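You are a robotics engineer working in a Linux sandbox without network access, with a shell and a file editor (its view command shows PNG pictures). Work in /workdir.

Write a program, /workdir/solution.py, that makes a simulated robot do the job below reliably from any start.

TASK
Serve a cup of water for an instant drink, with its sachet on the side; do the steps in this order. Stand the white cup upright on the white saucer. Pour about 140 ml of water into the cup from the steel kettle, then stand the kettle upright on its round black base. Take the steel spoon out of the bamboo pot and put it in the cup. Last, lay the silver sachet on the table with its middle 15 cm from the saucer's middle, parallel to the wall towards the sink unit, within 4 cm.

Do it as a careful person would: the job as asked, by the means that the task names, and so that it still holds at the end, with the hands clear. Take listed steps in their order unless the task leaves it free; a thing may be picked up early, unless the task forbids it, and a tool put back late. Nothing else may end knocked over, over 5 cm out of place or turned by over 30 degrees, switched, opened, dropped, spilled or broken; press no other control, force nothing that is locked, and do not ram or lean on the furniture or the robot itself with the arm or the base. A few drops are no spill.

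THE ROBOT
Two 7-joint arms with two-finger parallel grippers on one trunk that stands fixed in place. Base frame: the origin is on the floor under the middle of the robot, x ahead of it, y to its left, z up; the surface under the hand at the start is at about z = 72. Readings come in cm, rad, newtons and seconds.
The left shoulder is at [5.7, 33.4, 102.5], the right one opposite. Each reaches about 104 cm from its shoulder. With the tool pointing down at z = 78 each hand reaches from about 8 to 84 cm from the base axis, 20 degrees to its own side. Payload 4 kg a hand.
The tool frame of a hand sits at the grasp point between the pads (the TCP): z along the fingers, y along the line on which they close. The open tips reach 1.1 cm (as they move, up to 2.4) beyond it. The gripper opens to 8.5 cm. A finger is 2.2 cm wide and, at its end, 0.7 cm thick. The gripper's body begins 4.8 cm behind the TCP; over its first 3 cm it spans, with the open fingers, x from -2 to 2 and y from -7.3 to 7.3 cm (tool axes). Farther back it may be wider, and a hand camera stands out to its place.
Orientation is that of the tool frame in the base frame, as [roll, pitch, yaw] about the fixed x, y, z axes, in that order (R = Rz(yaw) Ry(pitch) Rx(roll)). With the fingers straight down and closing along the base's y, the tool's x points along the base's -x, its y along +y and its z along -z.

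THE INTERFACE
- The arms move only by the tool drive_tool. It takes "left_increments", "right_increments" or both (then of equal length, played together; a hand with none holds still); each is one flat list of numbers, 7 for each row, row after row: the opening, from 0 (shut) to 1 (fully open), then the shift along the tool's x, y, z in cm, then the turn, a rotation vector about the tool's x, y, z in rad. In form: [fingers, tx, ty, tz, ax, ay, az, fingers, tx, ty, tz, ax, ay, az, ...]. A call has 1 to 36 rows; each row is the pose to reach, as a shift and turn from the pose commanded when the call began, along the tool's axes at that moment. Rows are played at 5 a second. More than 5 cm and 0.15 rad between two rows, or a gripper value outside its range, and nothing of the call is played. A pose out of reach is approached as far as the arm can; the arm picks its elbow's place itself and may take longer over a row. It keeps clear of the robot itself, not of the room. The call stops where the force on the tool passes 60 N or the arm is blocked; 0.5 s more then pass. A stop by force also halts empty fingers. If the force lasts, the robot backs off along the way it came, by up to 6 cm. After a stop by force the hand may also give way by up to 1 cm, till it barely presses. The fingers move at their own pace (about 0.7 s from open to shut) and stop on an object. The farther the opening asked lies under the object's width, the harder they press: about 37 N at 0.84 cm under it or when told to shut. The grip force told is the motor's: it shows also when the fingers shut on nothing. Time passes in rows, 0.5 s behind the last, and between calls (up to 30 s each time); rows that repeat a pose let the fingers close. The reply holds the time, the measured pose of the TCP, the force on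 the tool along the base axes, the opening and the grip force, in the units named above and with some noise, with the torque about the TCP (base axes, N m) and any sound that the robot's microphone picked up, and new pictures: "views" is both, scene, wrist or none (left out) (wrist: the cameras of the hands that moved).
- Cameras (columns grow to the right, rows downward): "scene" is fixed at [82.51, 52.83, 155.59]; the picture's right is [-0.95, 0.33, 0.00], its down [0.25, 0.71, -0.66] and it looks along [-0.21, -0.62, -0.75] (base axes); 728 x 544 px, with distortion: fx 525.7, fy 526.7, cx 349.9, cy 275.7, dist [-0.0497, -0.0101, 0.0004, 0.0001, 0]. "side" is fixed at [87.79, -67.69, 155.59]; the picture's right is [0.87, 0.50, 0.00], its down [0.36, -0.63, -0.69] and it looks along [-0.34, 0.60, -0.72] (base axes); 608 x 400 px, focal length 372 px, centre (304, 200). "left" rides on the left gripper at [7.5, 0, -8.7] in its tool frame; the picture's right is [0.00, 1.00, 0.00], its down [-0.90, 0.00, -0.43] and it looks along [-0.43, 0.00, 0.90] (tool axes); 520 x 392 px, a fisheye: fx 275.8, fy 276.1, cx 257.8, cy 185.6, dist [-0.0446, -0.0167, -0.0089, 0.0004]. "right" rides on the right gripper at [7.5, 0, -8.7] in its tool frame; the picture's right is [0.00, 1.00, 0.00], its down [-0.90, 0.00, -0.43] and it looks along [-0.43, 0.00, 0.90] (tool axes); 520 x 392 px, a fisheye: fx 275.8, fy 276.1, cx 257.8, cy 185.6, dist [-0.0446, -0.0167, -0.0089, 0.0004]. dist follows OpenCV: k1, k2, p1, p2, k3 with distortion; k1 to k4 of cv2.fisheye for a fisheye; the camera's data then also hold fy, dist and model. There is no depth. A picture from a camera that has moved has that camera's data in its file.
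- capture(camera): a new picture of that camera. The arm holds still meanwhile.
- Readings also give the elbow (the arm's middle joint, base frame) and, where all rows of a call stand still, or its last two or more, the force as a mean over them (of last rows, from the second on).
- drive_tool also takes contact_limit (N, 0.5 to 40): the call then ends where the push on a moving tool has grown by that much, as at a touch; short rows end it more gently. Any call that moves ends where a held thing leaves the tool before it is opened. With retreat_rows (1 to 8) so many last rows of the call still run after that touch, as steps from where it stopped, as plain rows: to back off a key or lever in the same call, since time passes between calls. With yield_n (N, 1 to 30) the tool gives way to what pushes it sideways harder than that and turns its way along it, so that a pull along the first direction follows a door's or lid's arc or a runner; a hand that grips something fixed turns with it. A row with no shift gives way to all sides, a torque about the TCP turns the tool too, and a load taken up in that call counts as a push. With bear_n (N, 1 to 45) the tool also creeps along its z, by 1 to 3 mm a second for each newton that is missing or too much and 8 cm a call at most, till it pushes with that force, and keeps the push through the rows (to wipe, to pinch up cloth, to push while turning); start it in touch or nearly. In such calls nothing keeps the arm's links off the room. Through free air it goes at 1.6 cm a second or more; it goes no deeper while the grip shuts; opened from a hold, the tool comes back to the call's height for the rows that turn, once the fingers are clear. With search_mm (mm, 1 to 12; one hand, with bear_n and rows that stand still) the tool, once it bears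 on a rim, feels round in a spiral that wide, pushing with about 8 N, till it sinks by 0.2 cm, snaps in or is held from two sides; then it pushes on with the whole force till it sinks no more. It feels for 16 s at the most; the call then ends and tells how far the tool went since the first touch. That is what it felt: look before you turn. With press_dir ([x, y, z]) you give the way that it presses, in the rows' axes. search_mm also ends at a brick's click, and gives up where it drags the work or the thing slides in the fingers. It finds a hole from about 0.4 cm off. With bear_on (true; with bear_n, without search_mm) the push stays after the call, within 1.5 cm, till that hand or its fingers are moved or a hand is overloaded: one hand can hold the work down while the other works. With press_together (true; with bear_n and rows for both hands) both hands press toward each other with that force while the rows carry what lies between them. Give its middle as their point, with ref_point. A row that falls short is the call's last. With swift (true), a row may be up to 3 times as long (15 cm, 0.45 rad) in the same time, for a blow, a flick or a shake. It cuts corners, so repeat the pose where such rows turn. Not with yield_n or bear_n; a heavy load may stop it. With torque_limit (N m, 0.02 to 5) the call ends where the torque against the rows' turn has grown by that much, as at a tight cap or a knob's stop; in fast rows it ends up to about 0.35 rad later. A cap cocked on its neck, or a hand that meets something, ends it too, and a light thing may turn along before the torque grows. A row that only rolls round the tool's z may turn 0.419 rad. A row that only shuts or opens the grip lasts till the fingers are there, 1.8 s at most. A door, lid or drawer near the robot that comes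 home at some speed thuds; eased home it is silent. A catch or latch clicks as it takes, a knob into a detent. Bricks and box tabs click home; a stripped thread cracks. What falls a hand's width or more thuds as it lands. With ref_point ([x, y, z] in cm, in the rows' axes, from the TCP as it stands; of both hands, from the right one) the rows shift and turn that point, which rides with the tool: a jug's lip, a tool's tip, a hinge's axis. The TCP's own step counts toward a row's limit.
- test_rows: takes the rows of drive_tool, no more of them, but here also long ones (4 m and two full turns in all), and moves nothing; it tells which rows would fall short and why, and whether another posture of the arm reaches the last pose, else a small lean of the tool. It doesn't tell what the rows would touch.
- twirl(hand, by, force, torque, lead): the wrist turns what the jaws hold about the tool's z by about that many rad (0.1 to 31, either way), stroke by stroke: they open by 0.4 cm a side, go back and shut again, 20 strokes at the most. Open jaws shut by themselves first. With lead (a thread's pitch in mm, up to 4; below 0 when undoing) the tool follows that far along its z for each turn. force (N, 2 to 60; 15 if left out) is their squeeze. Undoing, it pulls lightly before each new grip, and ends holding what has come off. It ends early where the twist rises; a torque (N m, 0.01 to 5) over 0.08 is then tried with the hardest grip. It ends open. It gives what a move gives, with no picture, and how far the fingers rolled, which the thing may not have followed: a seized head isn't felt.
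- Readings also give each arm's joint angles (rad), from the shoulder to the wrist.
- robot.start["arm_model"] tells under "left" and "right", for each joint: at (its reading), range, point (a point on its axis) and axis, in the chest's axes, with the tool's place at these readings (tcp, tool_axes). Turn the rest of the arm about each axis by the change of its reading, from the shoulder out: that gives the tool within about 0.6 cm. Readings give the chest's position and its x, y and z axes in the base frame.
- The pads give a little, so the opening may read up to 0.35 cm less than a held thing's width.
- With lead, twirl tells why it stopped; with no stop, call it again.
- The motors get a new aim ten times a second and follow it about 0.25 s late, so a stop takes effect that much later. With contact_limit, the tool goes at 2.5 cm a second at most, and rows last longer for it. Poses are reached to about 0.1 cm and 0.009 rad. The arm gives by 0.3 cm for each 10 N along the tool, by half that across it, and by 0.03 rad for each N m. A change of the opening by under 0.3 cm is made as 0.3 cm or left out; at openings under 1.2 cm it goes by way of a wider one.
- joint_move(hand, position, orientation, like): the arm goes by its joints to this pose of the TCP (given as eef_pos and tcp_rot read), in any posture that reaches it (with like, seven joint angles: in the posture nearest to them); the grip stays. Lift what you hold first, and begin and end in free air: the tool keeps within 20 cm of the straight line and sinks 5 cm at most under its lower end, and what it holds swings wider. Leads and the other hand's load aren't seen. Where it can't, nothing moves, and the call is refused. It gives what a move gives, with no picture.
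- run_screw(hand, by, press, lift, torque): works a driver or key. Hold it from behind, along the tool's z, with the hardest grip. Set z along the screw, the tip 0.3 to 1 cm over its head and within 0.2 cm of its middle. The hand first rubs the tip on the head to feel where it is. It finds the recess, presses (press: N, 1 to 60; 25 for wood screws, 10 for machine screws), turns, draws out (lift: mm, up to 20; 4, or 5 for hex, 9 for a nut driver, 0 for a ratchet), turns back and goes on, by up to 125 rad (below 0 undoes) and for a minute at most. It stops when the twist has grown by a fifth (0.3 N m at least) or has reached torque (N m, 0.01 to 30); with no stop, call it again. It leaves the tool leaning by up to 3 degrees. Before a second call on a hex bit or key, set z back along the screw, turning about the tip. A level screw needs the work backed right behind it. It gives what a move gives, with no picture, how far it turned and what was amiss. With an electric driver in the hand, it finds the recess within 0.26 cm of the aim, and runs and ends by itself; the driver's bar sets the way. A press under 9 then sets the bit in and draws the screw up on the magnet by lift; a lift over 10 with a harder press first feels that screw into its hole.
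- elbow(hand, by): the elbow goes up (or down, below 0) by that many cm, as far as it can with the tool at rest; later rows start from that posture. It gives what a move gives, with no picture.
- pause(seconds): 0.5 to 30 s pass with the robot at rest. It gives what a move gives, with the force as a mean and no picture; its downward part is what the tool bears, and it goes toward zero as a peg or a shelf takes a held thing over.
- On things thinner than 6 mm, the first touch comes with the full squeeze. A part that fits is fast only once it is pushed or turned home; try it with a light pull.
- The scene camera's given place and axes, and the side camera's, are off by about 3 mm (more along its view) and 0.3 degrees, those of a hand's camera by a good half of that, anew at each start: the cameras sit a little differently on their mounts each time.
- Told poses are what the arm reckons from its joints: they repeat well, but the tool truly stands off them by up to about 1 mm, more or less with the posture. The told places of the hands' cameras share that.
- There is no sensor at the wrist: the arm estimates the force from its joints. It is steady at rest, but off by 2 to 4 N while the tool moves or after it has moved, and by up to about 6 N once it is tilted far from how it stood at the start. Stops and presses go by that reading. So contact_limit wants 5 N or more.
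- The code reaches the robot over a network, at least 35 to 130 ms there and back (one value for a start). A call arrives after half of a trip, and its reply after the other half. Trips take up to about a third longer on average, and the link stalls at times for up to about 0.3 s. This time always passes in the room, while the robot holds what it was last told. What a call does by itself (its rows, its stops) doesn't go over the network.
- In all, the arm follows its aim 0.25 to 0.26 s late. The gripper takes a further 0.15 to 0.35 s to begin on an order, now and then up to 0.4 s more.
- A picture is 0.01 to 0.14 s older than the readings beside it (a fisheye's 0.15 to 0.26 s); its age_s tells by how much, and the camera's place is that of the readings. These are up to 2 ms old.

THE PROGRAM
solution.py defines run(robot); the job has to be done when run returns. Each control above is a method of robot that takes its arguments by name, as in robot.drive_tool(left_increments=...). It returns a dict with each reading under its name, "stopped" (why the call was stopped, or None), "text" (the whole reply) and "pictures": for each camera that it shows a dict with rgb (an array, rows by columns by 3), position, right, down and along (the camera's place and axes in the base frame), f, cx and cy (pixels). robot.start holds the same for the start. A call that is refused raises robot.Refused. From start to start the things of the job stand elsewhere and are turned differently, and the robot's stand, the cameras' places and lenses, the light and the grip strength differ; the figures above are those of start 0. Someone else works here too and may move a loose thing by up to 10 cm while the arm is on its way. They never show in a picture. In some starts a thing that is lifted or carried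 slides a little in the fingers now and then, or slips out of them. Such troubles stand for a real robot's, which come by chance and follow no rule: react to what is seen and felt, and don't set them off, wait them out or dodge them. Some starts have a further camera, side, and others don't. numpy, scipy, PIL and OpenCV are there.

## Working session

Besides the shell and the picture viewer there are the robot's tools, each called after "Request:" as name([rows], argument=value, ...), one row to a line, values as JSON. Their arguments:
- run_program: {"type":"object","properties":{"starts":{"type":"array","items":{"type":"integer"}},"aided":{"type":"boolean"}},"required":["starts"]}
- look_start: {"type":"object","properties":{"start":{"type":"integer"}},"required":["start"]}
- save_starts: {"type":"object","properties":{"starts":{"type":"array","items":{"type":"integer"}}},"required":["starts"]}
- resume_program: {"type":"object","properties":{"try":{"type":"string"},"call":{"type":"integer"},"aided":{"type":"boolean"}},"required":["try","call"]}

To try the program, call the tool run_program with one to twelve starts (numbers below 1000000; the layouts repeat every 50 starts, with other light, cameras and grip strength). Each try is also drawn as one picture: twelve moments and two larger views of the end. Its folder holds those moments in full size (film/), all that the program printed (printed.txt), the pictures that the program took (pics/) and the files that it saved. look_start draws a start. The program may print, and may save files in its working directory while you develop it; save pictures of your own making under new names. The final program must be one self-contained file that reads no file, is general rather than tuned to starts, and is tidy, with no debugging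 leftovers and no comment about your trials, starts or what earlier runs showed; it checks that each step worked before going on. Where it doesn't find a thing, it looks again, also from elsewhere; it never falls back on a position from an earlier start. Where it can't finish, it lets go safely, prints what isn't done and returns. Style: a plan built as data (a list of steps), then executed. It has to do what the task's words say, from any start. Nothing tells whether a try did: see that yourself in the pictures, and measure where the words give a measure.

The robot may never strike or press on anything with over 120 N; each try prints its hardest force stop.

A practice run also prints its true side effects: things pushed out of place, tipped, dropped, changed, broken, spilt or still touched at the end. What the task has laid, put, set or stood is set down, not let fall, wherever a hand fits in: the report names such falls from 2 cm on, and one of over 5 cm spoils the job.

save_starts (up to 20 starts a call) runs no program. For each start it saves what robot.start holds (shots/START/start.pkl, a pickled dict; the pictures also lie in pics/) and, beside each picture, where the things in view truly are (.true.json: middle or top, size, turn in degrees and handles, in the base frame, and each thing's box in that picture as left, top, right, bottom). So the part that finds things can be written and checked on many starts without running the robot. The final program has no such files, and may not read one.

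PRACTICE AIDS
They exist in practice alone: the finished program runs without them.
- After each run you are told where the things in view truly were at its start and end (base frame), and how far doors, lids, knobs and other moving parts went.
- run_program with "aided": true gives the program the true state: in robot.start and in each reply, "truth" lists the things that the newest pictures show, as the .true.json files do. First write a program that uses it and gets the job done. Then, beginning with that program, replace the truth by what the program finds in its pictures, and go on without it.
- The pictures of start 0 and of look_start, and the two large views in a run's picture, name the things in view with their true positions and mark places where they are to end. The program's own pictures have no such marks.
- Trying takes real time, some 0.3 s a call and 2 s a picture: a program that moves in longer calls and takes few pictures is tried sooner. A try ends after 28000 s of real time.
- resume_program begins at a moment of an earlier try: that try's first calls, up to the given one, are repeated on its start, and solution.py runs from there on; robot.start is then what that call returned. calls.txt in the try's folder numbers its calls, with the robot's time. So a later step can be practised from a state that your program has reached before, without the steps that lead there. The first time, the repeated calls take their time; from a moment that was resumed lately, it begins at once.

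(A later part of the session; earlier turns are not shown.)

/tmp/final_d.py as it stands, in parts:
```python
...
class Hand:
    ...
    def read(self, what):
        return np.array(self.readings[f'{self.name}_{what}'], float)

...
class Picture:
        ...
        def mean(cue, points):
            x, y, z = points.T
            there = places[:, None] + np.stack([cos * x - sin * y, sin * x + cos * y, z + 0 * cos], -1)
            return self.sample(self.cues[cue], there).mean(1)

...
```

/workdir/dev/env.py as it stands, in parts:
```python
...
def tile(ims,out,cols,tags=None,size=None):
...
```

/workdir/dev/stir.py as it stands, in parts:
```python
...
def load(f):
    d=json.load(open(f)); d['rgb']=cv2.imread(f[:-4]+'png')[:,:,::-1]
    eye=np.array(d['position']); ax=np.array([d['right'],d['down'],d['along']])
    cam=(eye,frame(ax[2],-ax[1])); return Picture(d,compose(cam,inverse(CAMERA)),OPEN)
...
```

```bash
cd /workdir && cat solution.py | sed -n 1200,1460p
```

```text
        self.things['base'] = Thing(base)
        return apart(foot, base) < (3 if self.corrected else 1.8)

    # the spoon

    def spoon_is_in_pot(self):
        self.things['leaning spoon'] = self.measure(self.left, 'pot')
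        if not self.close_up(self.left, 'leaning spoon', reach=1.5):
            del self.things['leaning spoon']
        return 'leaning spoon' in self.things

    def places_for_spoon(self):
        return self.room.free_places(13, self.things['pot'].place + [-14, 18, 0], ['spoon'])[:4]

    def spoon_from_pot(self):
        """The spoon stands bowl up. Take it by the bowl and lay it flat, so that it can be taken by the handle."""
        if not self.spoon_is_in_pot():
            return
        hand, places, ways = self.left, self.places_for_spoon(), []
        standing = compose(pose_of(self.things['leaning spoon']), SPOON_IN_POT)
        drawn = standing[0] + 11.5 * UP + 2.5 * toward(self.things['leaning spoon'].heading), standing[1]
        for (order, place), heading, lift in product(enumerate(places), np.arange(0, 360, 45) * DEG, (8, 16)):
            lying = Thing(place, heading)
            flat = compose(pose_of(lying), SPOON_LYING)
            path = [standing, drawn, raised(flat, lift), flat]
            cost = 0.2 * order + effort(path) + self.room.passage(SPOON_BALLS, path[1:], ['leaning spoon', 'spoon'])
            for lean, flip in ((30 * DEG, 0), (42 * DEG, 0), (45 * DEG, 1), (60 * DEG, 1)):
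                poses = [compose(pose, pinch([6, 0, 1.1], lean, flip, 3.6, 0.9)) for pose in path]
                ways.append(Way(cost + lean, [backed(poses[0], 7)] + poses, lying))
        way = hand.begin(ways, near=['pot'], taken='leaning spoon', opening=6.5)
        _, take, out, over, put = way.poses
        hand.follow([backed(take, 3)], opening=6.5)
        hand.enclose(take)
        hand.squeeze(0, 2.8, 4.2)
        del self.things['leaning spoon']
        hand.follow([out], 2.5)
        hand.follow([over, raised(put, 2.5)], 3.5, 0.14)
        hand.feel(put, 0.3)
        hand.release(5.5)
        self.things['spoon'] = way.label
        hand.follow([raised(hand.aim, 10)])

    def ways_into_cup(self, spoon):
        cup, ways = self.things['cup'], []
        for heading, lift in product(cup.heading + np.arange(45, 316, 30) * DEG, (7, 15)):
            resting = compose(pose_of(Thing(cup.place, heading)), SPOON_IN_CUP)
            path = [pose_of(spoon), raised(pose_of(spoon), lift), raised(resting, 9), resting]
            end = cup.place + 11 * toward(heading)
            cost = effort(path) + self.room.passage(SPOON_BALLS, path[1:3], ['spoon'])
            cost += 0.3 * max(0, self.room.edge + 12 - end[0])
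            cost += sum(0.3 * max(0, 20 - apart(end, at)) for at in (self.sachet_place, self.things['sachet'].place))
            ways += ways_by_handle(path, SPOON_GRIPS, cost, Thing(cup.place, heading))
        return ways

    def ways_into_open(self, spoon):
        ways = []
        for place, by, lift in product(self.places_for_spoon()[::3], (-0.6, 0.6), (5, 13)):
            lying = Thing(place, spoon.heading + by)
            path = [pose_of(spoon), raised(pose_of(spoon), lift), raised(pose_of(lying), lift), pose_of(lying)]
            cost = effort(path) + self.room.passage(SPOON_BALLS, path[1:], ['spoon'])
            ways += ways_by_handle(path, SPOON_GRIPS + LEANING_GRIPS, cost, lying)
        return ways

    def carry_spoon(self, ways, **room):
        """Take the lying spoon along the best of the ways. Returns where it is then."""
        hand = self.left
        way = hand.begin(ways, **room)
        _, take, high, over, put, clear = way.poses
        hand.follow([above(take, 7)])
        self.confirm(hand, 'spoon', least=0.35)
        hand.follow([raised(take, 2)], opening=2.6)
        hand.follow([raised(take, 0.8)], 0.6)
        if hand.feel(raised(take, -0.05), 0.15, 15):
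            raise Trouble('a finger came down on the spoon')
        hand.squeeze(0, 0.45, 1.7)
        del self.things['spoon']
        hand.follow([high, over], 3.5, 0.14)
        if hand.feel(put, 0.5) and hand.aim[0][2] > put[0][2] + 1.5:  # a bowl that hangs so low may miss the cup
            hand.follow([raised(over, 5), raised(high, 5)])
            raise Trouble('the spoon has slid in the fingers')
        hand.release(2.5)
        hand.follow([backed(hand.aim, 2), clear], 2)
        return way.label

    def spoon_to_cup(self):
        hand, room = self.left, dict(near=['cup', 'saucer'], taken='spoon', opening=3)
        self.things.pop('stirring spoon', None)
        self.cup_is_on_saucer()
        self.things.setdefault('spoon', Thing(on_table(self.trouble_at)))  # if it slipped, look there first
        spoon = self.measure(hand, 'spoon')
        if not hand.rank(self.ways_into_cup(spoon), **room):  # it is hemmed in, or too far out
            self.things['spoon'] = self.carry_spoon(self.ways_into_open(spoon), **room)
            spoon = self.measure(hand, 'spoon')
        self.things['stirring spoon'] = self.carry_spoon(self.ways_into_cup(spoon), **room)

    def spoon_shows_from_aside(self):
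        """Whether its handle rises over the cup's rim: in one view, a handle beside the cup may only seem to."""
        spoon, first = Thing(self.things['cup'].place, self.things['stirring spoon'].heading), self.left.look()
        views = views_of(spoon.place + 9 * toward(spoon.heading) + 9 * UP, 24, (0, 0.3, 0.6))
        for across in (toward(spoon.heading + np.pi / 2), toward(spoon.heading - np.pi / 2)):
            aside = [view for view in views if (compose(view.poses[0], CAMERA)[0] - first.eye) @ across > 7]
            if self.left.rank(aside):
                self.left.begin(aside)
                if fits([first, self.left.look()], 'stirring spoon', spoon, 1.5, np.arange(-2, 2.6, 0.5)) > 0.6:
                    return True
        return False

    def spoon_is_in_cup(self):
        if 'spoon' in self.things or 'leaning spoon' in self.things:  # it was not even picked up
            return False
        was_put = 'stirring spoon' in self.things  # or else it slipped out of the fingers on the way
        self.things.setdefault('stirring spoon', self.things['cup'])
        if self.close_up(self.left, 'stirring spoon', reach=1):
            place, heading = self.things['stirring spoon']
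            too_far_out = (place - self.things['cup'].place) @ toward(heading) > 0.8
            if (was_put and not too_far_out) or self.spoon_shows_from_aside():
                return True
        del self.things['stirring spoon']
        return False

    # the sachet

    @property
    def sachet_place(self):
        return on_table(self.things['saucer'].place + SACHET_ASIDE)

    @property
    def sachet_hands(self):
        return [self.right, self.left][::1 if self.things['sachet'].place[1] < 5 else -1]

    def measure_sachet(self):
        return self.measure(self.sachet_hands[0], 'sachet')

    def ways_to_lay(self, sachet, places):
        """Ways to take the sachet by its long sides and lay it at one of the places."""
        ways = []
        for (order, place), by in product(enumerate(places), np.array([0, -45, 45, -90, 90]) * DEG):
            lying = Thing(place, sachet.heading + by)
            paths = [[pose_of(sachet), raised(pose_of(sachet), lift), raised(pose_of(lying), lift), pose_of(lying)]
                     for lift in (5, 18)]
            costs = [self.room.passage(SACHET_BALLS, path[1:], ['sachet', 'base', 'saucer']) for path in paths]
            cost, path = (costs[0], paths[0]) if costs[0] < costs[1] + 1 else (costs[1] + 1, paths[1])
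            for side, (lean, flip) in product((-np.pi / 2, np.pi / 2), LEANS):
                hold = pinch([0, 0, 0.15 + 1.1 * np.sin(lean)], lean, flip, SACHET_WIDTH, 0)
                poses = [compose(pose, compose(pose_of(Thing(np.zeros(3), side)), hold)) for pose in path]
                ways.append(Way(cost + 0.3 * order + 2 * lean,
                                [above(poses[0])] + poses + [above(poses[-1])], lying))
        return ways

    def ways_to_drag(self, sachet, goal):
        """Ways to draw the sachet toward the goal, with the fingertips on top of it."""
        ways = []
        for heading, length in product(np.arange(90, 271, 20) * DEG, (10, 20)):
            drawn = Thing(sachet.place + length * toward(heading), sachet.heading)
            path = between(pose_of(sachet), pose_of(drawn), 3)
            cost = 0.4 * apart(drawn.place, goal) + 0.3 * self.room.passage(SACHET_BALLS, path, ['sachet', 'base'])
            for side, (lean, flip) in product(np.arange(120, 241, 20) * DEG, LEANS[-4:]):
                touch = pinch([0.8 - 1.1 * np.cos(lean), 0, 1 + 1.1 * np.sin(lean)], lean, flip, DRAG_OPENING, 0)
                first, last = (compose(pose_of(Thing(thing.place, side)), touch) for thing in (sachet, drawn))
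                ways.append(Way(cost + lean, [above(first), first, last, above(last)], drawn))
        return ways

    def lay_sachet(self, hand, poses):
        _, take, high, over, put, clear = poses
        hand.follow([raised(take, 2)])
        hand.enclose(take)
        hand.squeeze(SACHET_CORE - 0.2, 4.5, 7.5)
        hand.follow([high, over, raised(put, 1.5)], 2.5)
        hand.feel(put, 0.3)
        hand.release(OPEN)
        hand.follow([clear])

    def drag_sachet(self, hand, poses):
        _, first, last, clear = poses
        hand.follow([raised(first, 1.6)], 1, opening=DRAG_OPENING)
        hand.feel(raised(first, -0.3), 0.15, 5)
        press = [(hand.aim, DRAG_OPENING)] * 9  # the push has to build up before the pull begins
        pull = hand.rows([(hand.aim[0] + last[0] - first[0], last[1])], 0.75, 0.1)
        hand.drive((press + pull)[:36], bear_n=6, press_dir=(-UP @ last[1]).tolist())
        hand.aim = hand.pose
        hand.follow([raised(hand.aim, 3), clear])

    def move_sachet(self, places):
        """Lay the sachet at one of the places. If neither hand can take it where it lies, drag it nearer instead."""
        sachet = self.things['sachet']
        for ways, move, room in (
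                (self.ways_to_lay(sachet, places), self.lay_sachet, dict(taken='sachet')),
                (self.ways_to_drag(sachet, places[0]), self.drag_sachet,
                 dict(taken='sachet', near=['base'], opening=DRAG_OPENING))):
            for hand in self.sachet_hands:
                if self.use(hand).rank(ways, **room):
                    way = hand.begin(ways, **room)
                    hand.follow([above(way.poses[1], 6)], opening=OPEN)
                    self.confirm(hand, 'sachet')
                    move(hand, way.poses)
                    self.things['sachet'] = way.label
                    return
        raise Trouble('the sachet is out of reach')

    def clear_base(self):
        """A sachet on or by the base could not be reached once the kettle stands there: move it aside first."""
        if not self.base_is_clear():
            places = self.room.free_places(12, self.things['sachet'].place + [-20, 12, 0], ['sachet'])
            taken = [(self.things['base'].place, 30), (self.sachet_place, 12), (self.things['kettle'].place, 24)]
            self.move_sachet([place for place in places if all(apart(place, at) > room for at, room in taken)][:6:2])

    def base_is_clear(self):
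        return apart(self.measure_sachet().place, self.things['base'].place) > 25

    def sachet_to_place(self):
        self.measure_sachet()
        self.move_sachet([self.sachet_place])

    def sachet_is_in_place(self):
        return apart(self.measure_sachet().place, self.sachet_place) < 2


# ---------------------------------------------------------------- the plan

Step = namedtuple('Step', 'aim actions check tries')

PLAN = [
    Step('find the things', [Job.survey], Job.all_is_found, 2),
    Step('make room at the kettle\'s base', [Job.clear_base], Job.base_is_clear, 10),
    Step('stand the cup on the saucer', [Job.cup_to_saucer], Job.cup_is_on_saucer, 4),
    Step('pour the water into the cup', [Job.turn_kettle, Job.pour], Job.cup_is_filled, 4),
    Step('stand the kettle on its base', [Job.kettle_to_base, Job.settle_kettle], Job.kettle_is_on_base, 4),
    Step('put the spoon in the cup', [Job.spoon_from_pot, Job.spoon_to_cup], Job.spoon_is_in_cup, 10),
    Step('lay the sachet beside the saucer', [Job.sachet_to_place], Job.sachet_is_in_place, 10),
]


def carry_out(job, step):
    """Try the step until its check passes. After trouble the hands let go, and the next try starts from a new look."""
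    for _ in range(step.tries):
        try:
            for action in step.actions:
                action(job)
        except Trouble as trouble:
            print(f'Trouble while trying to {step.aim}: {trouble}.')
            job.let_go()
        try:
            if step.check(job):
                return True
        except Trouble as trouble:
            print(f'Could not check the step "{step.aim}": {trouble}.')
    return False


def run(robot):
    job, left = Job(robot), list(PLAN)
    try:
        while left and carry_out(job, left[0]):
            left.pop(0)
        job.withdraw()
    except Trouble as trouble:
        print(f'Stopped: {trouble}.')
    print('Not done: ' + '; '.join(step.aim for step in left) + '.' if left else 'The cup is served.')
```

Request:
run_program(starts=[395,396,397,398,399,400,401,402,403,404,419,440])

```text
start 395: the program ran to its end; ended at 451 s after 302 calls; force stops 0; side effects: none; picture: runs/061_start395/film.png
truly, at the start (base frame, cm): cup middle [47.0, 22.1, 75.0], turned -62.0 degrees; saucer middle [42.4, 4.0, 72.9], turned -90.0 degrees; electric kettle middle [57.1, -24.1, 82.9], turned -46.0 degrees; kettle base top [94.4, -15.8, 73.6], turned 113.0 degrees; spoon middle [73.7, 21.1, 79.9], turned 142.0 degrees; drink sachet middle [75.7, 2.4, 72.5], turned -37.0 degrees; pale worktable top top [72.7, -9.0, 72.0], turned -90.0 degrees; kettle lid middle [54.6, -21.6, 92.6], turned to -0.0 degrees (shut 0.0, open 78.0); kettle switch middle [62.0, -29.3, 93.7], turned to 0.0 degrees (shut 0.0, open 14.0)
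truly, at the end (base frame, cm): cup middle [43.0, 2.8, 75.5], turned -62.0 degrees; saucer middle [42.4, 4.0, 72.9], turned -90.0 degrees; electric kettle middle [91.8, -13.8, 84.5], turned 138.0 degrees; kettle base top [94.4, -15.9, 73.6], turned 114.0 degrees; spoon middle [46.6, 5.0, 78.1], turned -168.0 degrees; drink sachet middle [42.9, -11.4, 72.5], turned 52.0 degrees; pale worktable top top [72.7, -9.0, 72.0], turned -90.0 degrees
truly, parts that move: kettle lid turns from 0 (shut) to 78 (open) degrees: -0 at the start, -0 to -0 on the way, -0 at the end; kettle switch turns from 0 (shut) to 14 (open) degrees: 0 at the start, 0 to 0 on the way, 0 at the end
Trouble while trying to put the spoon in the cup: the left fingers closed to 0.0 cm.
The cup is served.

start 396: the program ran to its end; ended at 516 s after 335 calls; force stops 0; side effects: none; picture: runs/061_start396/film.png
truly, at the start (base frame, cm): cup middle [67.5, 37.0, 75.0], turned -62.0 degrees; saucer middle [43.3, 3.4, 72.9], turned -90.0 degrees; electric kettle middle [45.8, -19.9, 82.9], turned -3.0 degrees; kettle base top [92.9, -35.2, 74.2], turned 82.0 degrees; spoon middle [73.7, 16.1, 79.9], turned 142.0 degrees; drink sachet middle [64.3, -12.6, 72.5], turned 76.0 degrees; pale worktable top top [72.7, -14.0, 72.0], turned -90.0 degrees; kettle lid middle [42.2, -19.7, 92.6], turned to -0.0 degrees (shut 0.0, open 78.0); kettle switch middle [52.9, -20.2, 93.7], turned to 0.0 degrees (shut 0.0, open 14.0); tear strip middle [60.3, -11.6, 72.5], turned 76.0 degrees
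truly, at the end (base frame, cm): cup middle [43.9, 2.1, 75.5], turned -65.0 degrees; saucer middle [43.3, 3.4, 72.9], turned -90.0 degrees; electric kettle middle [90.0, -34.4, 85.4], turned 136.0 degrees; kettle base top [93.1, -35.6, 74.0], turned 84.0 degrees; spoon middle [47.6, 4.2, 78.2], turned -166.0 degrees; drink sachet middle [43.1, -12.3, 72.5], turned -14.0 degrees; pale worktable top top [72.7, -14.0, 72.0], turned -90.0 degrees
truly, parts that move: kettle lid turns from 0 (shut) to 78 (open) degrees: -0 at the start, -0 to -0 on the way, -0 at the end; kettle switch turns from 0 (shut) to 14 (open) degrees: 0 at the start, 0 to 0 on the way, -0 at the end
Trouble while trying to stand the cup on the saucer: the cup seems to have moved.
Trouble while trying to put the spoon in the cup: left hand: stopped in row 4 (left hand): the held thing left the tool; the commanded pose is now the measured one.
The cup is served.

start 397: the program ran to its end; ended at 504 s after 299 calls; force stops 0; side effects: none; picture: runs/061_start397/film.png
truly, at the start (base frame, cm): cup middle [37.2, 29.6, 75.0], turned -12.0 degrees; saucer middle [44.5, 2.7, 72.9], turned -90.0 degrees; electric kettle middle [55.5, -36.4, 82.9], turned -42.0 degrees; kettle base top [88.8, -36.9, 73.6], turned 32.0 degrees; spoon middle [68.7, 16.1, 79.9], turned 142.0 degrees; drink sachet middle [95.8, 4.3, 72.5], turned -139.0 degrees; pale worktable top top [67.7, -14.0, 72.0], turned -90.0 degrees; kettle lid middle [52.9, -34.0, 92.6], turned to -0.0 degrees (shut 0.0, open 78.0); kettle switch middle [60.9, -41.1, 93.7], turned to 0.0 degrees (shut 0.0, open 14.0); bamboo pot middle [70.0, 15.0, 77.0], turned -90.0 degrees
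truly, at the end (base frame, cm): cup middle [45.9, 2.5, 75.5], turned -15.0 degrees; saucer middle [44.5, 2.7, 72.9], turned -90.0 degrees; electric kettle middle [86.5, -34.6, 84.5], turned 138.0 degrees; kettle base top [88.8, -36.9, 73.6], turned 31.0 degrees; spoon middle [48.4, 4.7, 78.1], turned -153.0 degrees; drink sachet middle [44.2, -11.9, 72.5], turned -140.0 degrees; pale worktable top top [67.7, -14.0, 72.0], turned -90.0 degrees; kettle switch middle [81.2, -29.8, 95.3], turned to 0.0 degrees (shut 0.0, open 14.0)
truly, parts that move: kettle lid turns from 0 (shut) to 78 (open) degrees: -0 at the start, -0 to -0 on the way, -0 at the end; kettle switch turns from 0 (shut) to 14 (open) degrees: 0 at the start, 0 to 0 on the way, 0 at the end; kitchen scale tare button slides from 0 (shut) to 2 (open) mm: -0 at the start, -0 to -0 on the way, -0 at the end
The cup is served.

start 398: the program ran to its end; ended at 512 s after 324 calls; force stops 0; side effects: none; picture: runs/061_start398/film.png
truly, at the start (base frame, cm): cup middle [47.7, 27.0, 75.0], turned 13.0 degrees; saucer middle [51.3, 8.9, 72.9], turned -90.0 degrees; electric kettle middle [50.7, -39.9, 82.9], turned -127.0 degrees; kettle base top [80.2, -23.9, 73.6], turned -154.0 degrees; spoon middle [73.7, 21.1, 79.9], turned 142.0 degrees; drink sachet middle [88.7, -6.9, 72.5], turned 151.0 degrees; pale worktable top top [72.7, -9.0, 72.0], turned -90.0 degrees; kettle lid middle [52.8, -37.1, 92.6], turned to -0.0 degrees (shut 0.0, open 78.0); bamboo pot middle [75.0, 20.0, 77.0], turned -90.0 degrees; kettle switch middle [46.5, -45.6, 93.7], turned to 0.0 degrees (shut 0.0, open 14.0)
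truly, at the end (base frame, cm): cup middle [52.6, 9.3, 75.5], turned 11.0 degrees; saucer middle [51.3, 8.9, 72.9], turned -90.0 degrees; electric kettle middle [76.8, -23.4, 84.5], turned 169.0 degrees; kettle base top [80.2, -23.9, 73.6], turned -154.0 degrees; spoon middle [53.4, 12.7, 78.1], turned -120.0 degrees; drink sachet middle [51.2, -5.4, 72.5], turned -164.0 degrees; pale worktable top top [72.7, -9.0, 72.0], turned -90.0 degrees; kettle switch middle [69.8, -22.1, 95.3], turned to 0.0 degrees (shut 0.0, open 14.0)
truly, parts that move: kettle lid turns from 0 (shut) to 78 (open) degrees: -0 at the start, -0 to -0 on the way, -0 at the end; kettle switch turns from 0 (shut) to 14 (open) degrees: 0 at the start, 0 to 0 on the way, 0 at the end; kitchen scale tare button slides from 0 (shut) to 2 (open) mm: -0 at the start, -0 to -0 on the way, -0 at the end
Trouble while trying to pour the water into the cup: the kettle seems to have moved.
Trouble while trying to put the spoon in the cup: left hand: stopped in row 23 (left hand): the held thing left the tool; the commanded pose is now the measured one.
The cup is served.

start 399: the program ran to its end; ended at 445 s after 269 calls; force stops 0; side effects: none; picture: runs/061_start399/film.png
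truly, at the start (base frame, cm): cup middle [39.9, 17.9, 75.0], turned 38.0 degrees; saucer middle [59.4, -2.7, 72.9], turned -90.0 degrees; electric kettle middle [51.8, -45.2, 82.9], turned -61.0 degrees; kettle base top [91.1, -23.4, 73.6], turned 179.0 degrees; spoon middle [68.7, 16.1, 79.9], turned 142.0 degrees; drink sachet middle [91.6, 12.8, 72.5], turned -86.0 degrees; pale worktable top top [67.7, -14.0, 72.0], turned -90.0 degrees; kettle lid middle [50.1, -42.1, 92.6], turned to -0.0 degrees (shut 0.0, open 78.0); bamboo pot middle [70.0, 15.0, 77.0], turned -90.0 degrees; kettle switch middle [55.3, -51.4, 93.7], turned to 0.0 degrees (shut 0.0, open 14.0)
truly, at the end (base frame, cm): cup middle [60.7, -1.9, 75.5], turned 41.0 degrees; saucer middle [59.4, -2.7, 72.9], turned -90.0 degrees; electric kettle middle [88.1, -21.6, 84.5], turned 148.0 degrees; kettle base top [91.1, -23.4, 73.6], turned 179.0 degrees; spoon middle [63.9, -3.2, 78.1], turned 172.0 degrees; drink sachet middle [59.1, -17.7, 72.5], turned -87.0 degrees; pale worktable top top [67.7, -14.0, 72.0], turned -90.0 degrees
truly, parts that move: kettle lid turns from 0 (shut) to 78 (open) degrees: -0 at the start, -0 to -0 on the way, -0 at the end; kettle switch turns from 0 (shut) to 14 (open) degrees: 0 at the start, 0 to 0 on the way, 0 at the end; kitchen scale tare button slides from 0 (shut) to 2 (open) mm: -0 at the start, -0 to -0 on the way, -0 at the end
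The cup is served.

start 400: the program ran to its end; ended at 456 s after 272 calls; force stops 0; side effects: none; picture: runs/061_start400/film.png
truly, at the start (base frame, cm): cup middle [64.8, 25.8, 75.0], turned 114.0 degrees; saucer middle [48.3, 7.2, 72.9], turned -90.0 degrees; electric kettle middle [49.8, -36.2, 82.9], turned -114.0 degrees; kettle base top [95.8, -25.8, 73.6], turned 162.0 degrees; spoon middle [78.7, 21.1, 79.9], turned 142.0 degrees; drink sachet middle [80.5, 3.9, 72.5], turned -63.0 degrees; pale worktable top top [77.7, -9.0, 72.0], turned -90.0 degrees; kettle lid middle [51.2, -33.0, 92.6], turned to -0.0 degrees (shut 0.0, open 78.0); kettle switch middle [46.8, -42.7, 93.7], turned to 0.0 degrees (shut 0.0, open 14.0); bamboo pot middle [80.0, 20.0, 77.0], turned -90.0 degrees
truly, at the end (base frame, cm): cup middle [47.9, 8.3, 75.5], turned 112.0 degrees; saucer middle [48.3, 7.2, 72.9], turned -90.0 degrees; electric kettle middle [93.2, -23.4, 84.5], turned 138.0 degrees; kettle base top [95.8, -25.8, 73.6], turned 162.0 degrees; spoon middle [52.7, 7.5, 78.1], turned -174.0 degrees; drink sachet middle [48.5, -8.6, 72.5], turned 27.0 degrees; pale worktable top top [77.7, -9.0, 72.0], turned -90.0 degrees
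truly, parts that move: kettle lid turns from 0 (shut) to 78 (open) degrees: -0 at the start, -0 to -0 on the way, -0 at the end; kettle switch turns from 0 (shut) to 14 (open) degrees: 0 at the start, 0 to 0 on the way, 0 at the end
The cup is served.

start 401: the program ran to its end; ended at 513 s after 303 calls; force stops 0; side effects: none; picture: runs/061_start401/film.png
truly, at the start (base frame, cm): cup middle [54.5, 38.1, 75.0], turned 6.0 degrees; saucer middle [42.6, -7.7, 72.9], turned -90.0 degrees; electric kettle middle [47.4, -40.3, 82.9], turned -30.0 degrees; kettle base top [90.6, -21.6, 73.6], turned -114.0 degrees; spoon middle [73.7, 16.1, 79.9], turned 142.0 degrees; drink sachet middle [63.4, 0.7, 72.5], turned -41.0 degrees; pale worktable top top [72.7, -14.0, 72.0], turned -90.0 degrees; kettle lid middle [44.4, -38.6, 92.6], turned to -0.0 degrees (shut 0.0, open 78.0); kettle switch middle [53.6, -43.8, 93.7], turned to 0.0 degrees (shut 0.0, open 14.0); bamboo pot middle [75.0, 15.0, 77.0], turned -90.0 degrees; tear strip middle [66.1, 3.8, 72.5], turned -41.0 degrees
truly, at the end (base frame, cm): cup middle [44.0, -7.6, 75.5], turned 5.0 degrees; saucer middle [42.6, -7.7, 72.9], turned -90.0 degrees; electric kettle middle [87.7, -19.3, 84.5], turned 139.0 degrees; kettle base top [90.5, -21.5, 73.6], turned -114.0 degrees; spoon middle [46.0, -10.3, 78.1], turned 145.0 degrees; drink sachet middle [43.1, -23.0, 72.5], turned 49.0 degrees; pale worktable top top [72.7, -14.0, 72.0], turned -90.0 degrees; tear strip middle [39.9, -20.4, 72.5], turned 49.0 degrees
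truly, parts that move: kettle lid turns from 0 (shut) to 78 (open) degrees: -0 at the start, -0 to -0 on the way, -0 at the end; kettle switch turns from 0 (shut) to 14 (open) degrees: 0 at the start, 0 to 0 on the way, 0 at the end
Trouble while trying to put the spoon in the cup: the left fingers closed to 0.0 cm.
The cup is served.

start 402: the program ran to its end; ended at 451 s after 272 calls; force stops 0; side effects: none; picture: runs/061_start402/film.png
truly, at the start (base frame, cm): cup middle [44.7, 48.5, 75.0], turned 159.0 degrees; saucer middle [35.7, -3.2, 72.9], turned -90.0 degrees; electric kettle middle [43.2, -27.5, 82.9], turned 54.0 degrees; kettle base top [88.8, -31.9, 73.6], turned -1.0 degrees; spoon middle [68.7, 21.1, 79.9], turned 142.0 degrees; drink sachet middle [69.4, -16.7, 72.5], turned -82.0 degrees; pale worktable top top [67.7, -9.0, 72.0], turned -90.0 degrees; kettle switch middle [47.4, -21.7, 93.7], turned to 0.0 degrees (shut 0.0, open 14.0); kettle lid middle [41.1, -30.3, 92.6], turned to -0.0 degrees (shut 0.0, open 78.0); tear strip middle [73.5, -16.2, 72.5], turned -82.0 degrees
truly, at the end (base frame, cm): cup middle [34.5, -2.4, 75.5], turned 153.0 degrees; saucer middle [35.7, -3.2, 72.9], turned -90.0 degrees; electric kettle middle [85.7, -30.2, 84.5], turned 147.0 degrees; kettle base top [88.7, -31.9, 73.6], turned 0.0 degrees; spoon middle [38.1, 0.5, 78.1], turned -129.0 degrees; drink sachet middle [35.4, -17.7, 72.5], turned -173.0 degrees; pale worktable top top [67.7, -9.0, 72.0], turned -90.0 degrees; tear strip middle [36.0, -21.8, 72.5], turned -173.0 degrees; kettle switch middle [79.7, -26.3, 95.4], turned to 0.0 degrees (shut 0.0, open 14.0); kitchen scale tare button middle [63.4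, -75.5, 73.9], slid to -0.0 (shut 0.0, open 0.2)
truly, parts that move: kettle switch turns from 0 (shut) to 14 (open) degrees: 0 at the start, 0 to 0 on the way, 0 at the end; kettle lid turns from 0 (shut) to 78 (open) degrees: -0 at the start, -0 to -0 on the way, -0 at the end; kitchen scale tare button slides from 0 (shut) to 2 (open) mm: -0 at the start, -0 to -0 on the way, -0 at the end
The cup is served.

start 403: the program ran to its end; ended at 484 s after 281 calls; force stops 0; side effects: none; picture: runs/061_start403/film.png
truly, at the start (base frame, cm): cup middle [41.3, 23.9, 75.0], turned -113.0 degrees; saucer middle [64.1, 1.2, 72.9], turned -90.0 degrees; electric kettle middle [53.2, -31.2, 82.9], turned -133.0 degrees; kettle base top [93.4, -20.4, 73.6], turned 103.0 degrees; spoon middle [73.7, 21.1, 79.9], turned 142.0 degrees; drink sachet middle [70.8, -22.2, 72.5], turned 100.0 degrees; pale worktable top top [72.7, -9.0, 72.0], turned -90.0 degrees; kettle lid middle [55.6, -28.6, 92.6], turned to -0.0 degrees (shut 0.0, open 78.0); kettle switch middle [48.3, -36.4, 93.7], turned to 0.0 degrees (shut 0.0, open 14.0); tear strip middle [66.8, -22.9, 72.5], turned 100.0 degrees
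truly, at the end (base frame, cm): cup middle [63.1, -0.3, 75.5], turned -115.0 degrees; saucer middle [64.1, 1.2, 72.9], turned -90.0 degrees; electric kettle middle [90.4, -18.6, 85.4], turned 134.0 degrees; kettle base top [93.7, -20.6, 73.6], turned 103.0 degrees; spoon middle [67.7, 2.4, 78.1], turned -160.0 degrees; drink sachet middle [64.9, -14.5, 72.5], turned 55.0 degrees; pale worktable top top [72.7, -9.0, 72.0], turned -90.0 degrees
truly, parts that move: kettle lid turns from 0 (shut) to 78 (open) degrees: -0 at the start, -0 to -0 on the way, -0 at the end; kettle switch turns from 0 (shut) to 14 (open) degrees: 0 at the start, 0 to 0 on the way, 0 at the end; kitchen scale tare button slides from 0 (shut) to 2 (open) mm: -0 at the start, -0 to -0 on the way, -0 at the end
The cup is served.

start 404: the program ran to its end; ended at 486 s after 288 calls; force stops 0; side effects: none; picture: runs/061_start404/film.png
truly, at the start (base frame, cm): cup middle [46.8, 34.2, 75.0], turned 92.0 degrees; saucer middle [52.5, 3.0, 72.9], turned -90.0 degrees; electric kettle middle [55.2, -33.5, 82.9], turned 53.0 degrees; kettle base top [93.8, -36.9, 73.6], turned -9.0 degrees; spoon middle [73.7, 16.1, 79.9], turned 142.0 degrees; drink sachet middle [94.5, 0.2, 72.5], turned 166.0 degrees; pale worktable top top [72.7, -14.0, 72.0], turned -90.0 degrees; kettle switch middle [59.5, -27.8, 93.7], turned to 0.0 degrees (shut 0.0, open 14.0); kettle lid middle [53.0, -36.3, 92.6], turned to -0.0 degrees (shut 0.0, open 78.0); bamboo pot middle [75.0, 15.0, 77.0], turned -90.0 degrees
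truly, at the end (base frame, cm): cup middle [52.4, 4.1, 75.5], turned 95.0 degrees; saucer middle [52.5, 3.0, 72.9], turned -90.0 degrees; electric kettle middle [91.3, -34.8, 84.5], turned 138.0 degrees; kettle base top [93.8, -36.9, 73.6], turned -9.0 degrees; spoon middle [56.6, 4.0, 78.1], turned -164.0 degrees; drink sachet middle [52.3, -11.6, 72.5], turned -147.0 degrees; pale worktable top top [72.7, -14.0, 72.0], turned -90.0 degrees
truly, parts that move: kettle switch turns from 0 (shut) to 14 (open) degrees: 0 at the start, 0 to 0 on the way, 0 at the end; kettle lid turns from 0 (shut) to 78 (open) degrees: -0 at the start, -0 to -0 on the way, -0 at the end; kitchen scale tare button slides from 0 (shut) to 2 (open) mm: -0 at the start, -0 to -0 on the way, -0 at the end
The cup is served.

start 419: the program ran to its end; ended at 569 s after 388 calls; force stops 0; side effects: none; picture: runs/061_start419/film.png
truly, at the start (base frame, cm): cup middle [63.2, 36.0, 75.0], turned -9.0 degrees; saucer middle [57.6, 16.9, 72.9], turned -90.0 degrees; electric kettle middle [57.7, -35.1, 82.9], turned -169.0 degrees; kettle base top [91.1, -29.9, 73.6], turned -138.0 degrees; spoon middle [73.7, 16.1, 79.9], turned 142.0 degrees; drink sachet middle [96.4, -10.6, 72.5], turned -142.0 degrees; pale worktable top top [72.7, -14.0, 72.0], turned -90.0 degrees; kettle switch middle [50.7, -36.5, 93.7], turned to 0.0 degrees (shut 0.0, open 14.0); kettle lid middle [61.1, -34.4, 92.6], turned to -0.0 degrees (shut 0.0, open 78.0); bamboo pot middle [75.0, 15.0, 77.0], turned -90.0 degrees
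truly, at the end (base frame, cm): cup middle [59.0, 16.6, 75.5], turned -9.0 degrees; saucer middle [57.6, 16.9, 72.9], turned -90.0 degrees; electric kettle middle [88.2, -28.3, 84.5], turned 148.0 degrees; kettle base top [91.1, -29.9, 73.6], turned -138.0 degrees; spoon middle [61.2, 19.2, 78.1], turned -146.0 degrees; drink sachet middle [57.2, 1.6, 72.5], turned -53.0 degrees; pale worktable top top [72.7, -14.0, 72.0], turned -90.0 degrees
truly, parts that move: kettle switch turns from 0 (shut) to 14 (open) degrees: 0 at the start, 0 to 0 on the way, 0 at the end; kettle lid turns from 0 (shut) to 78 (open) degrees: -0 at the start, -0 to -0 on the way, -0 at the end; kitchen scale tare button slides from 0 (shut) to 2 (open) mm: -0 at the start, -0 to -0 on the way, -0 at the end
Trouble while trying to put the spoon in the cup: left hand: stopped in row 5 (left hand): the held thing left the tool; the commanded pose is now the measured one.
Trouble while trying to put the spoon in the cup: the spoon has slid in the fingers.
Trouble while trying to put the spoon in the cup: left hand: stopped in row 6 (left hand): the held thing left the tool; the commanded pose is now the measured one.
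The cup is served.

start 440: the program ran to its end; ended at 569 s after 339 calls; force stops 0; side effects: none; picture: runs/061_start440/film.png
truly, at the start (base frame, cm): cup middle [60.2, 39.4, 75.0], turned 166.0 degrees; saucer middle [51.2, 6.5, 72.9], turned -90.0 degrees; electric kettle middle [52.9, -19.1, 82.9], turned -59.0 degrees; kettle base top [87.7, -25.2, 73.6], turned -17.0 degrees; spoon middle [73.7, 21.1, 79.9], turned 142.0 degrees; drink sachet middle [92.0, -14.2, 73.4], turned 173.0 degrees; pale worktable top top [72.7, -9.0, 72.0], turned -90.0 degrees; kettle lid middle [51.1, -16.1, 92.6], turned to -0.0 degrees (shut 0.0, open 78.0); kettle switch middle [56.5, -25.3, 93.7], turned to 0.0 degrees (shut 0.0, open 14.0)
truly, at the end (base frame, cm): cup middle [50.2, 6.5, 75.5], turned 162.0 degrees; saucer middle [51.2, 6.5, 72.9], turned -90.0 degrees; electric kettle middle [85.3, -22.5, 84.5], turned 129.0 degrees; kettle base top [87.7, -25.2, 73.6], turned -17.0 degrees; spoon middle [54.0, 9.6, 78.1], turned -120.0 degrees; drink sachet middle [51.2, -8.2, 72.5], turned -136.0 degrees; pale worktable top top [72.7, -9.0, 72.0], turned -90.0 degrees
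truly, parts that move: kettle lid turns from 0 (shut) to 78 (open) degrees: -0 at the start, -0 to -0 on the way, -0 at the end; kettle switch turns from 0 (shut) to 14 (open) degrees: 0 at the start, 0 to 0 on the way, 0 at the end
Trouble while trying to stand the cup on the saucer: the cup seems to have moved.
The cup is served.
```

```bash
cd /workdir && export OMP_NUM_THREADS=1 && cat dev/water.py dev/ends.py && python3 dev/water.py 061 && cp /tmp/v.png /tmp/v_water.png; python3 dev/ends.py 061; ls -la /tmp/v*.png
```

```text
"""water level in the check picture of each try of an unaided run: python3 dev/water.py RUN"""
exec(open('/workdir/dev/env.py').read())
def load(f):
    d=json.load(open(f)); d['rgb']=cv2.imread(f[:-4]+'png')[:,:,::-1]
    eye=np.array(d['position']); ax=np.array([d['right'],d['down'],d['along']])
    cam=(eye,frame(ax[2],-ax[1])); return Picture(d,compose(cam,inverse(CAMERA)),OPEN)
hs=np.arange(0.7,5.75,0.05); vol=np.cumsum(np.pi*np.interp(hs,*CUP_INSIDE.T)**2*0.05)
ims=[];tags=[]
for r in sorted(glob.glob(f'/workdir/runs/{sys.argv[1]}_start*')):
    fs=sorted(glob.glob(r+'/pics/*_left.json')); E=np.array([json.load(open(f))['position'] for f in fs])
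    same=np.r_[False,np.linalg.norm(np.diff(E,axis=0),axis=1)<0.3]; run=np.zeros(len(fs),int)
    for i in range(1,len(fs)): run[i]=run[i-1]+1 if same[i] else 0
    i=max(k for k in range(len(fs)) if run[k]>5); i+=np.linalg.norm(E[i+1]-E[i])<25 and E[i+1][2]<101; p=load(fs[i]); d=p.axes.T@turn([0,0,0])[2]
    guess=p.eye+24*(frame(p.axes[2],-p.axes[1])@turn([0,0.15,0]))[:,2]; guess[2]=TABLE+SAUCER_WELL
    cup=search([p],'rim',around(guess,4,0.25))[0].place; w=water_in(p,cup)
    c=p.project((cup+4*UP)[None])[0].astype(int); S=4; im=p.rgb[c[1]-62:c[1]+62,c[0]-62:c[0]+62]; im=cv2.resize(np.clip(im*170/np.percentile(im[40:84,40:84],70),0,255),None,fx=S,fy=S,interpolation=cv2.INTER_CUBIC).clip(0,255).astype(np.uint8)
    for ml,col in ((110,(255,0,0)),(140,(0,255,0)),(170,(255,0,0))):
        h=np.interp(ml,vol,hs); pts=ring(cup,[np.interp(h,*CUP_INSIDE.T)],[h],heading_of(cup-p.eye)+np.array([-1.0,-0.35,0.35,1.0]))[0]
        for q in p.project(pts): cv2.circle(im,tuple(((q-c+62.5)*S).astype(int)),2,col,-1)
    ims.append(im); tags.append('%s %.0f ml'%(r.split('start')[1],w))
print(tags); tile(ims,'/tmp/v.png',6,tags,(270,270))
"""last picture of the cup in each try of a run: python3 dev/ends.py RUN"""
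exec(open('/workdir/dev/env.py').read())
ims=[];tags=[]
for r in sorted(glob.glob(f'/workdir/runs/{sys.argv[1]}_start*')):
    f=sorted(glob.glob(r+'/film/*'))[-1]; im=cv2.imread(f)[:,:,::-1].astype(float)
    ims.append(im*min(2.2,105/im.mean())); tags.append(r.split('start')[1])
print(f,im.shape)
tile(ims,'/tmp/v.png',4,tags,(390,291))
['395 136 ml', '396 146 ml', '397 139 ml', '398 144 ml', '399 133 ml', '400 133 ml', '401 139 ml', '402 141 ml', '403 141 ml', '404 144 ml', '419 139 ml', '440 141 ml']
/workdir/runs/061_start440/film/11_569s.png (400, 640, 3)
-rw-r--r-- 1 agent agent 1897082 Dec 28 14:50 /tmp/v.png
-rw-r--r-- 1 agent agent  950857 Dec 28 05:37 /tmp/v1.png
-rw-r--r-- 1 agent agent 1104533 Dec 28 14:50 /tmp/v_water.png
```

View /tmp/v_water.png

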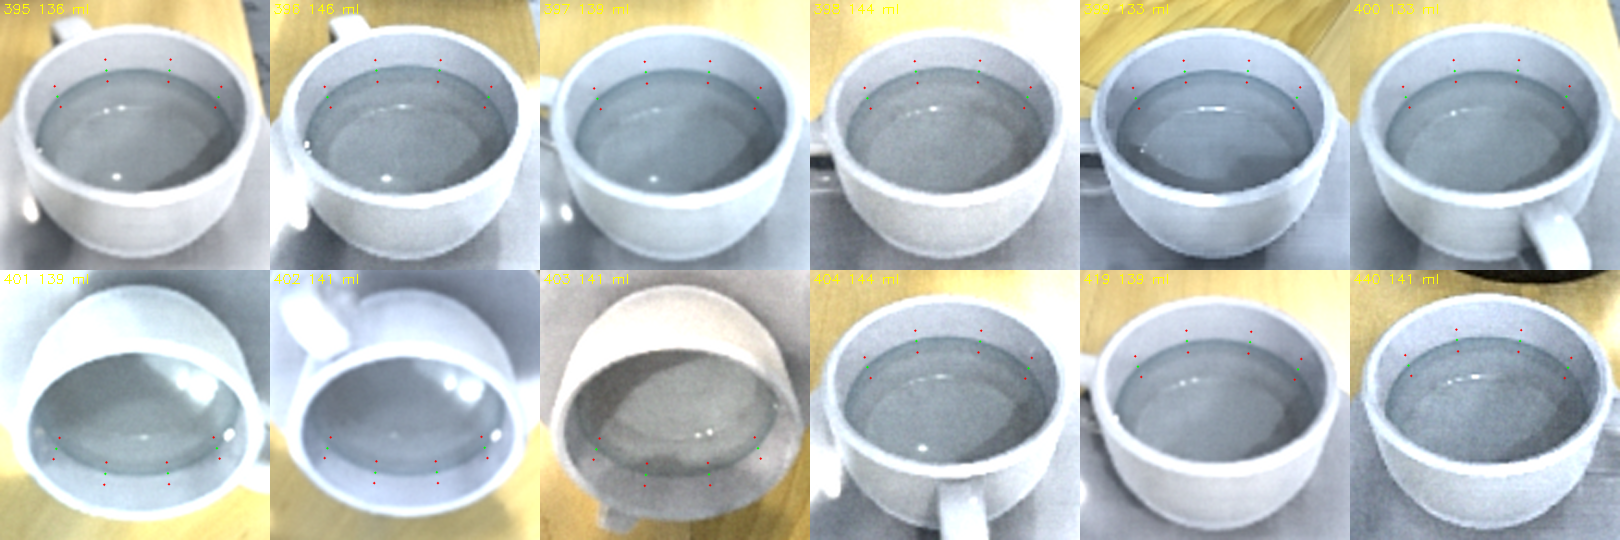

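View /tmp/v.png

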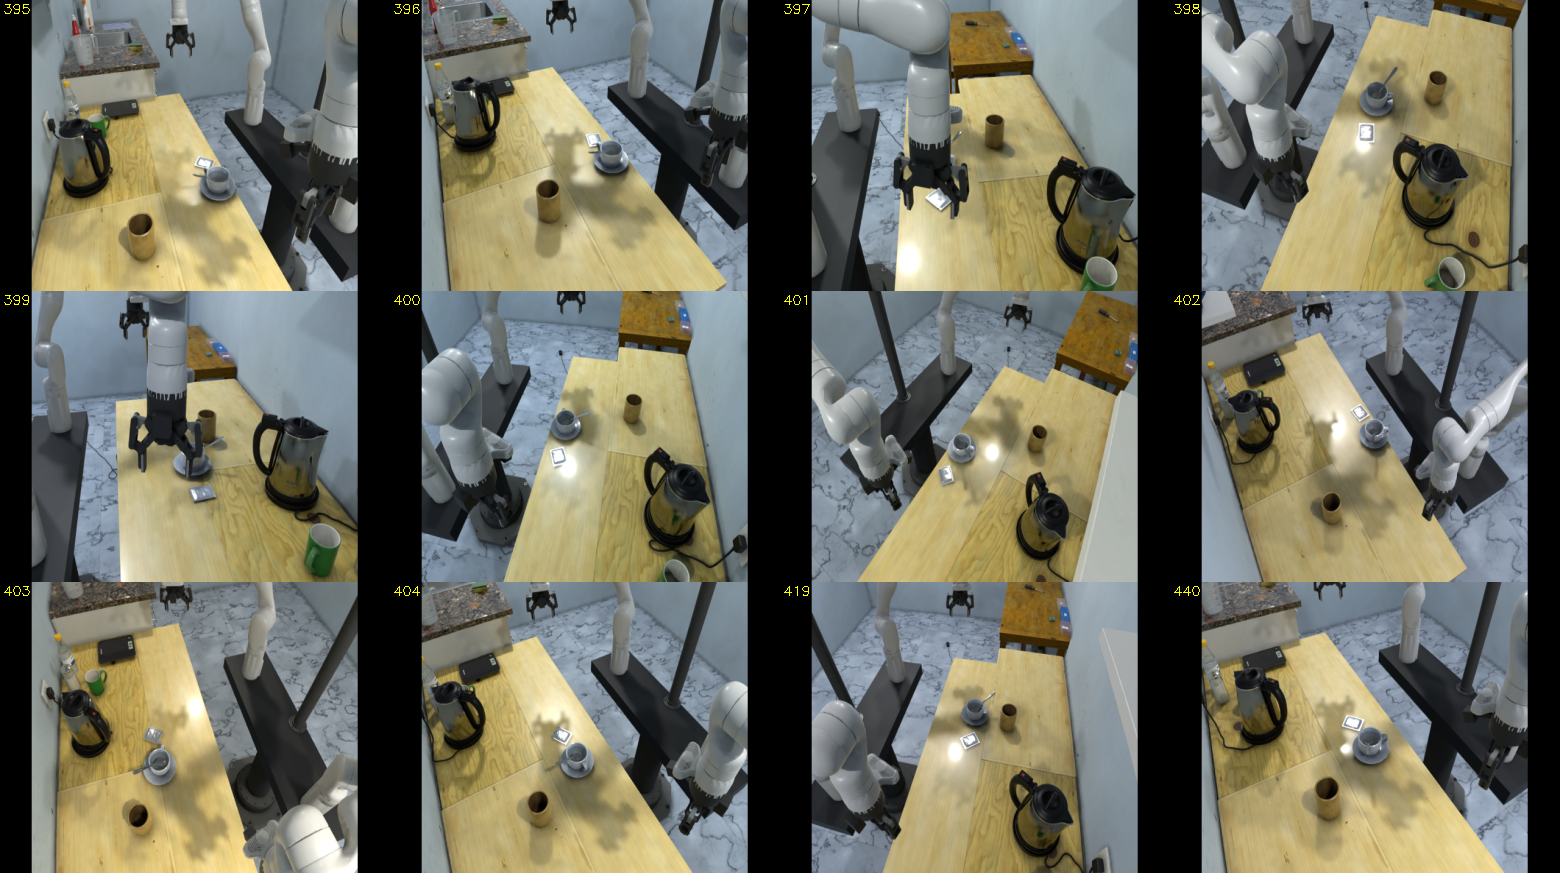

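View /workdir/runs/061_start403/film.png

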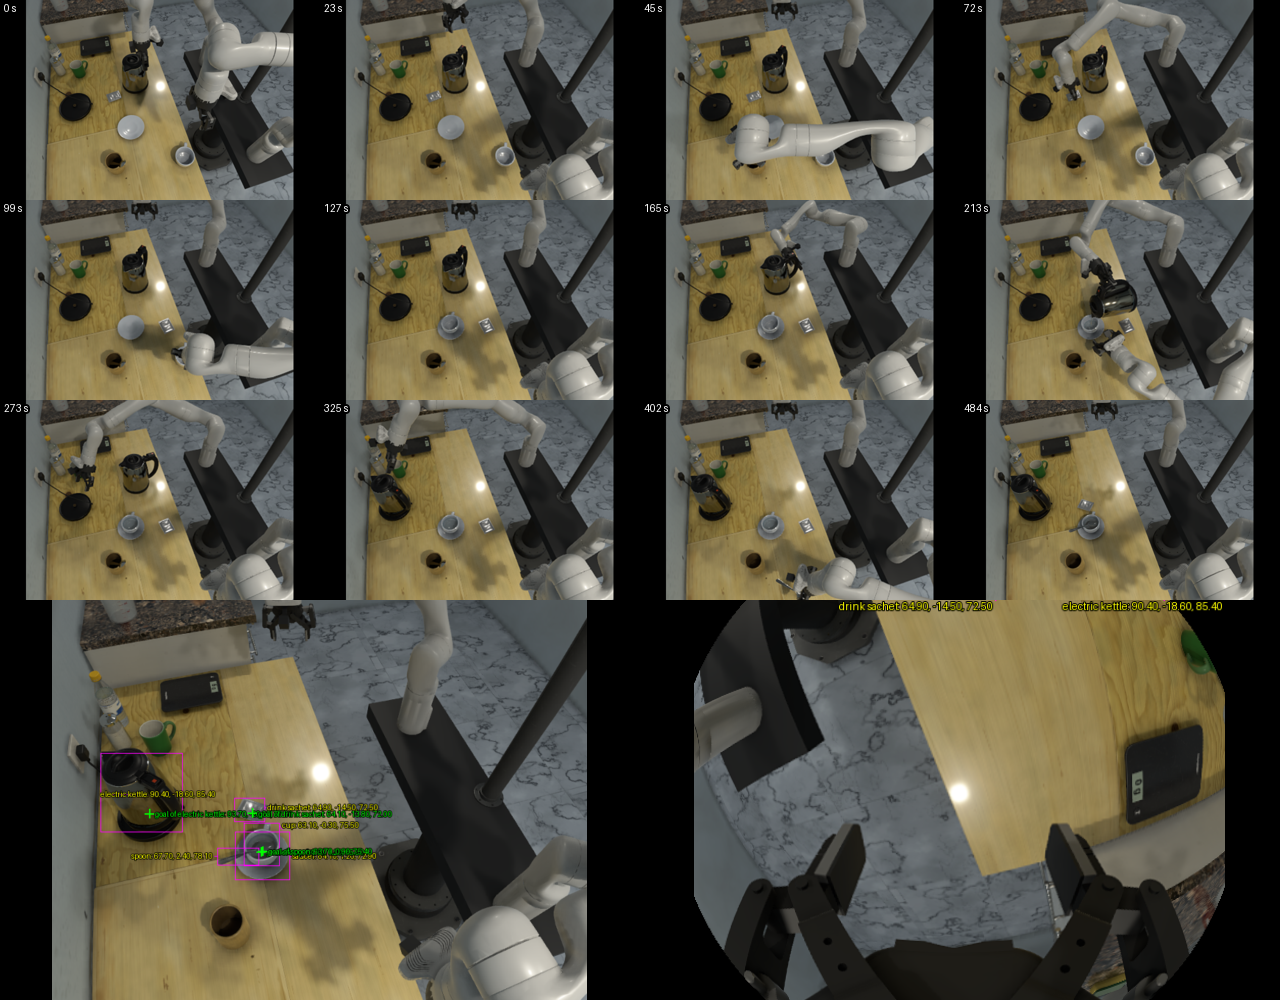

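```bash
cd /workdir && export OMP_NUM_THREADS=1 && cat > /tmp/k.py <<'E'
exec(open('/workdir/dev/env.py').read())
ims=[];tags=[]
for s,base in ((396,(93,-35.5)),(403,(93.5,-20.5))):
    r=f'/workdir/runs/061_start{s}'
    fs=sorted(glob.glob(r+'/pics/*_right.json'))
    near=[f for f in fs if np.hypot(*(np.array(json.load(open(f))['position'][:2])-base))<27]
    for f in near[-4:]:
        im=cv2.imread(f[:-4]+'png')[:,:,::-1].astype(float); ims.append(im*min(2.5,120/im.mean())); tags.append(f'{s} '+f.split('/')[-1][:3])
tile(ims,'/tmp/v.png',4,tags,(400,300))
E
python3 /tmp/k.py
```

```text
(no output)
```

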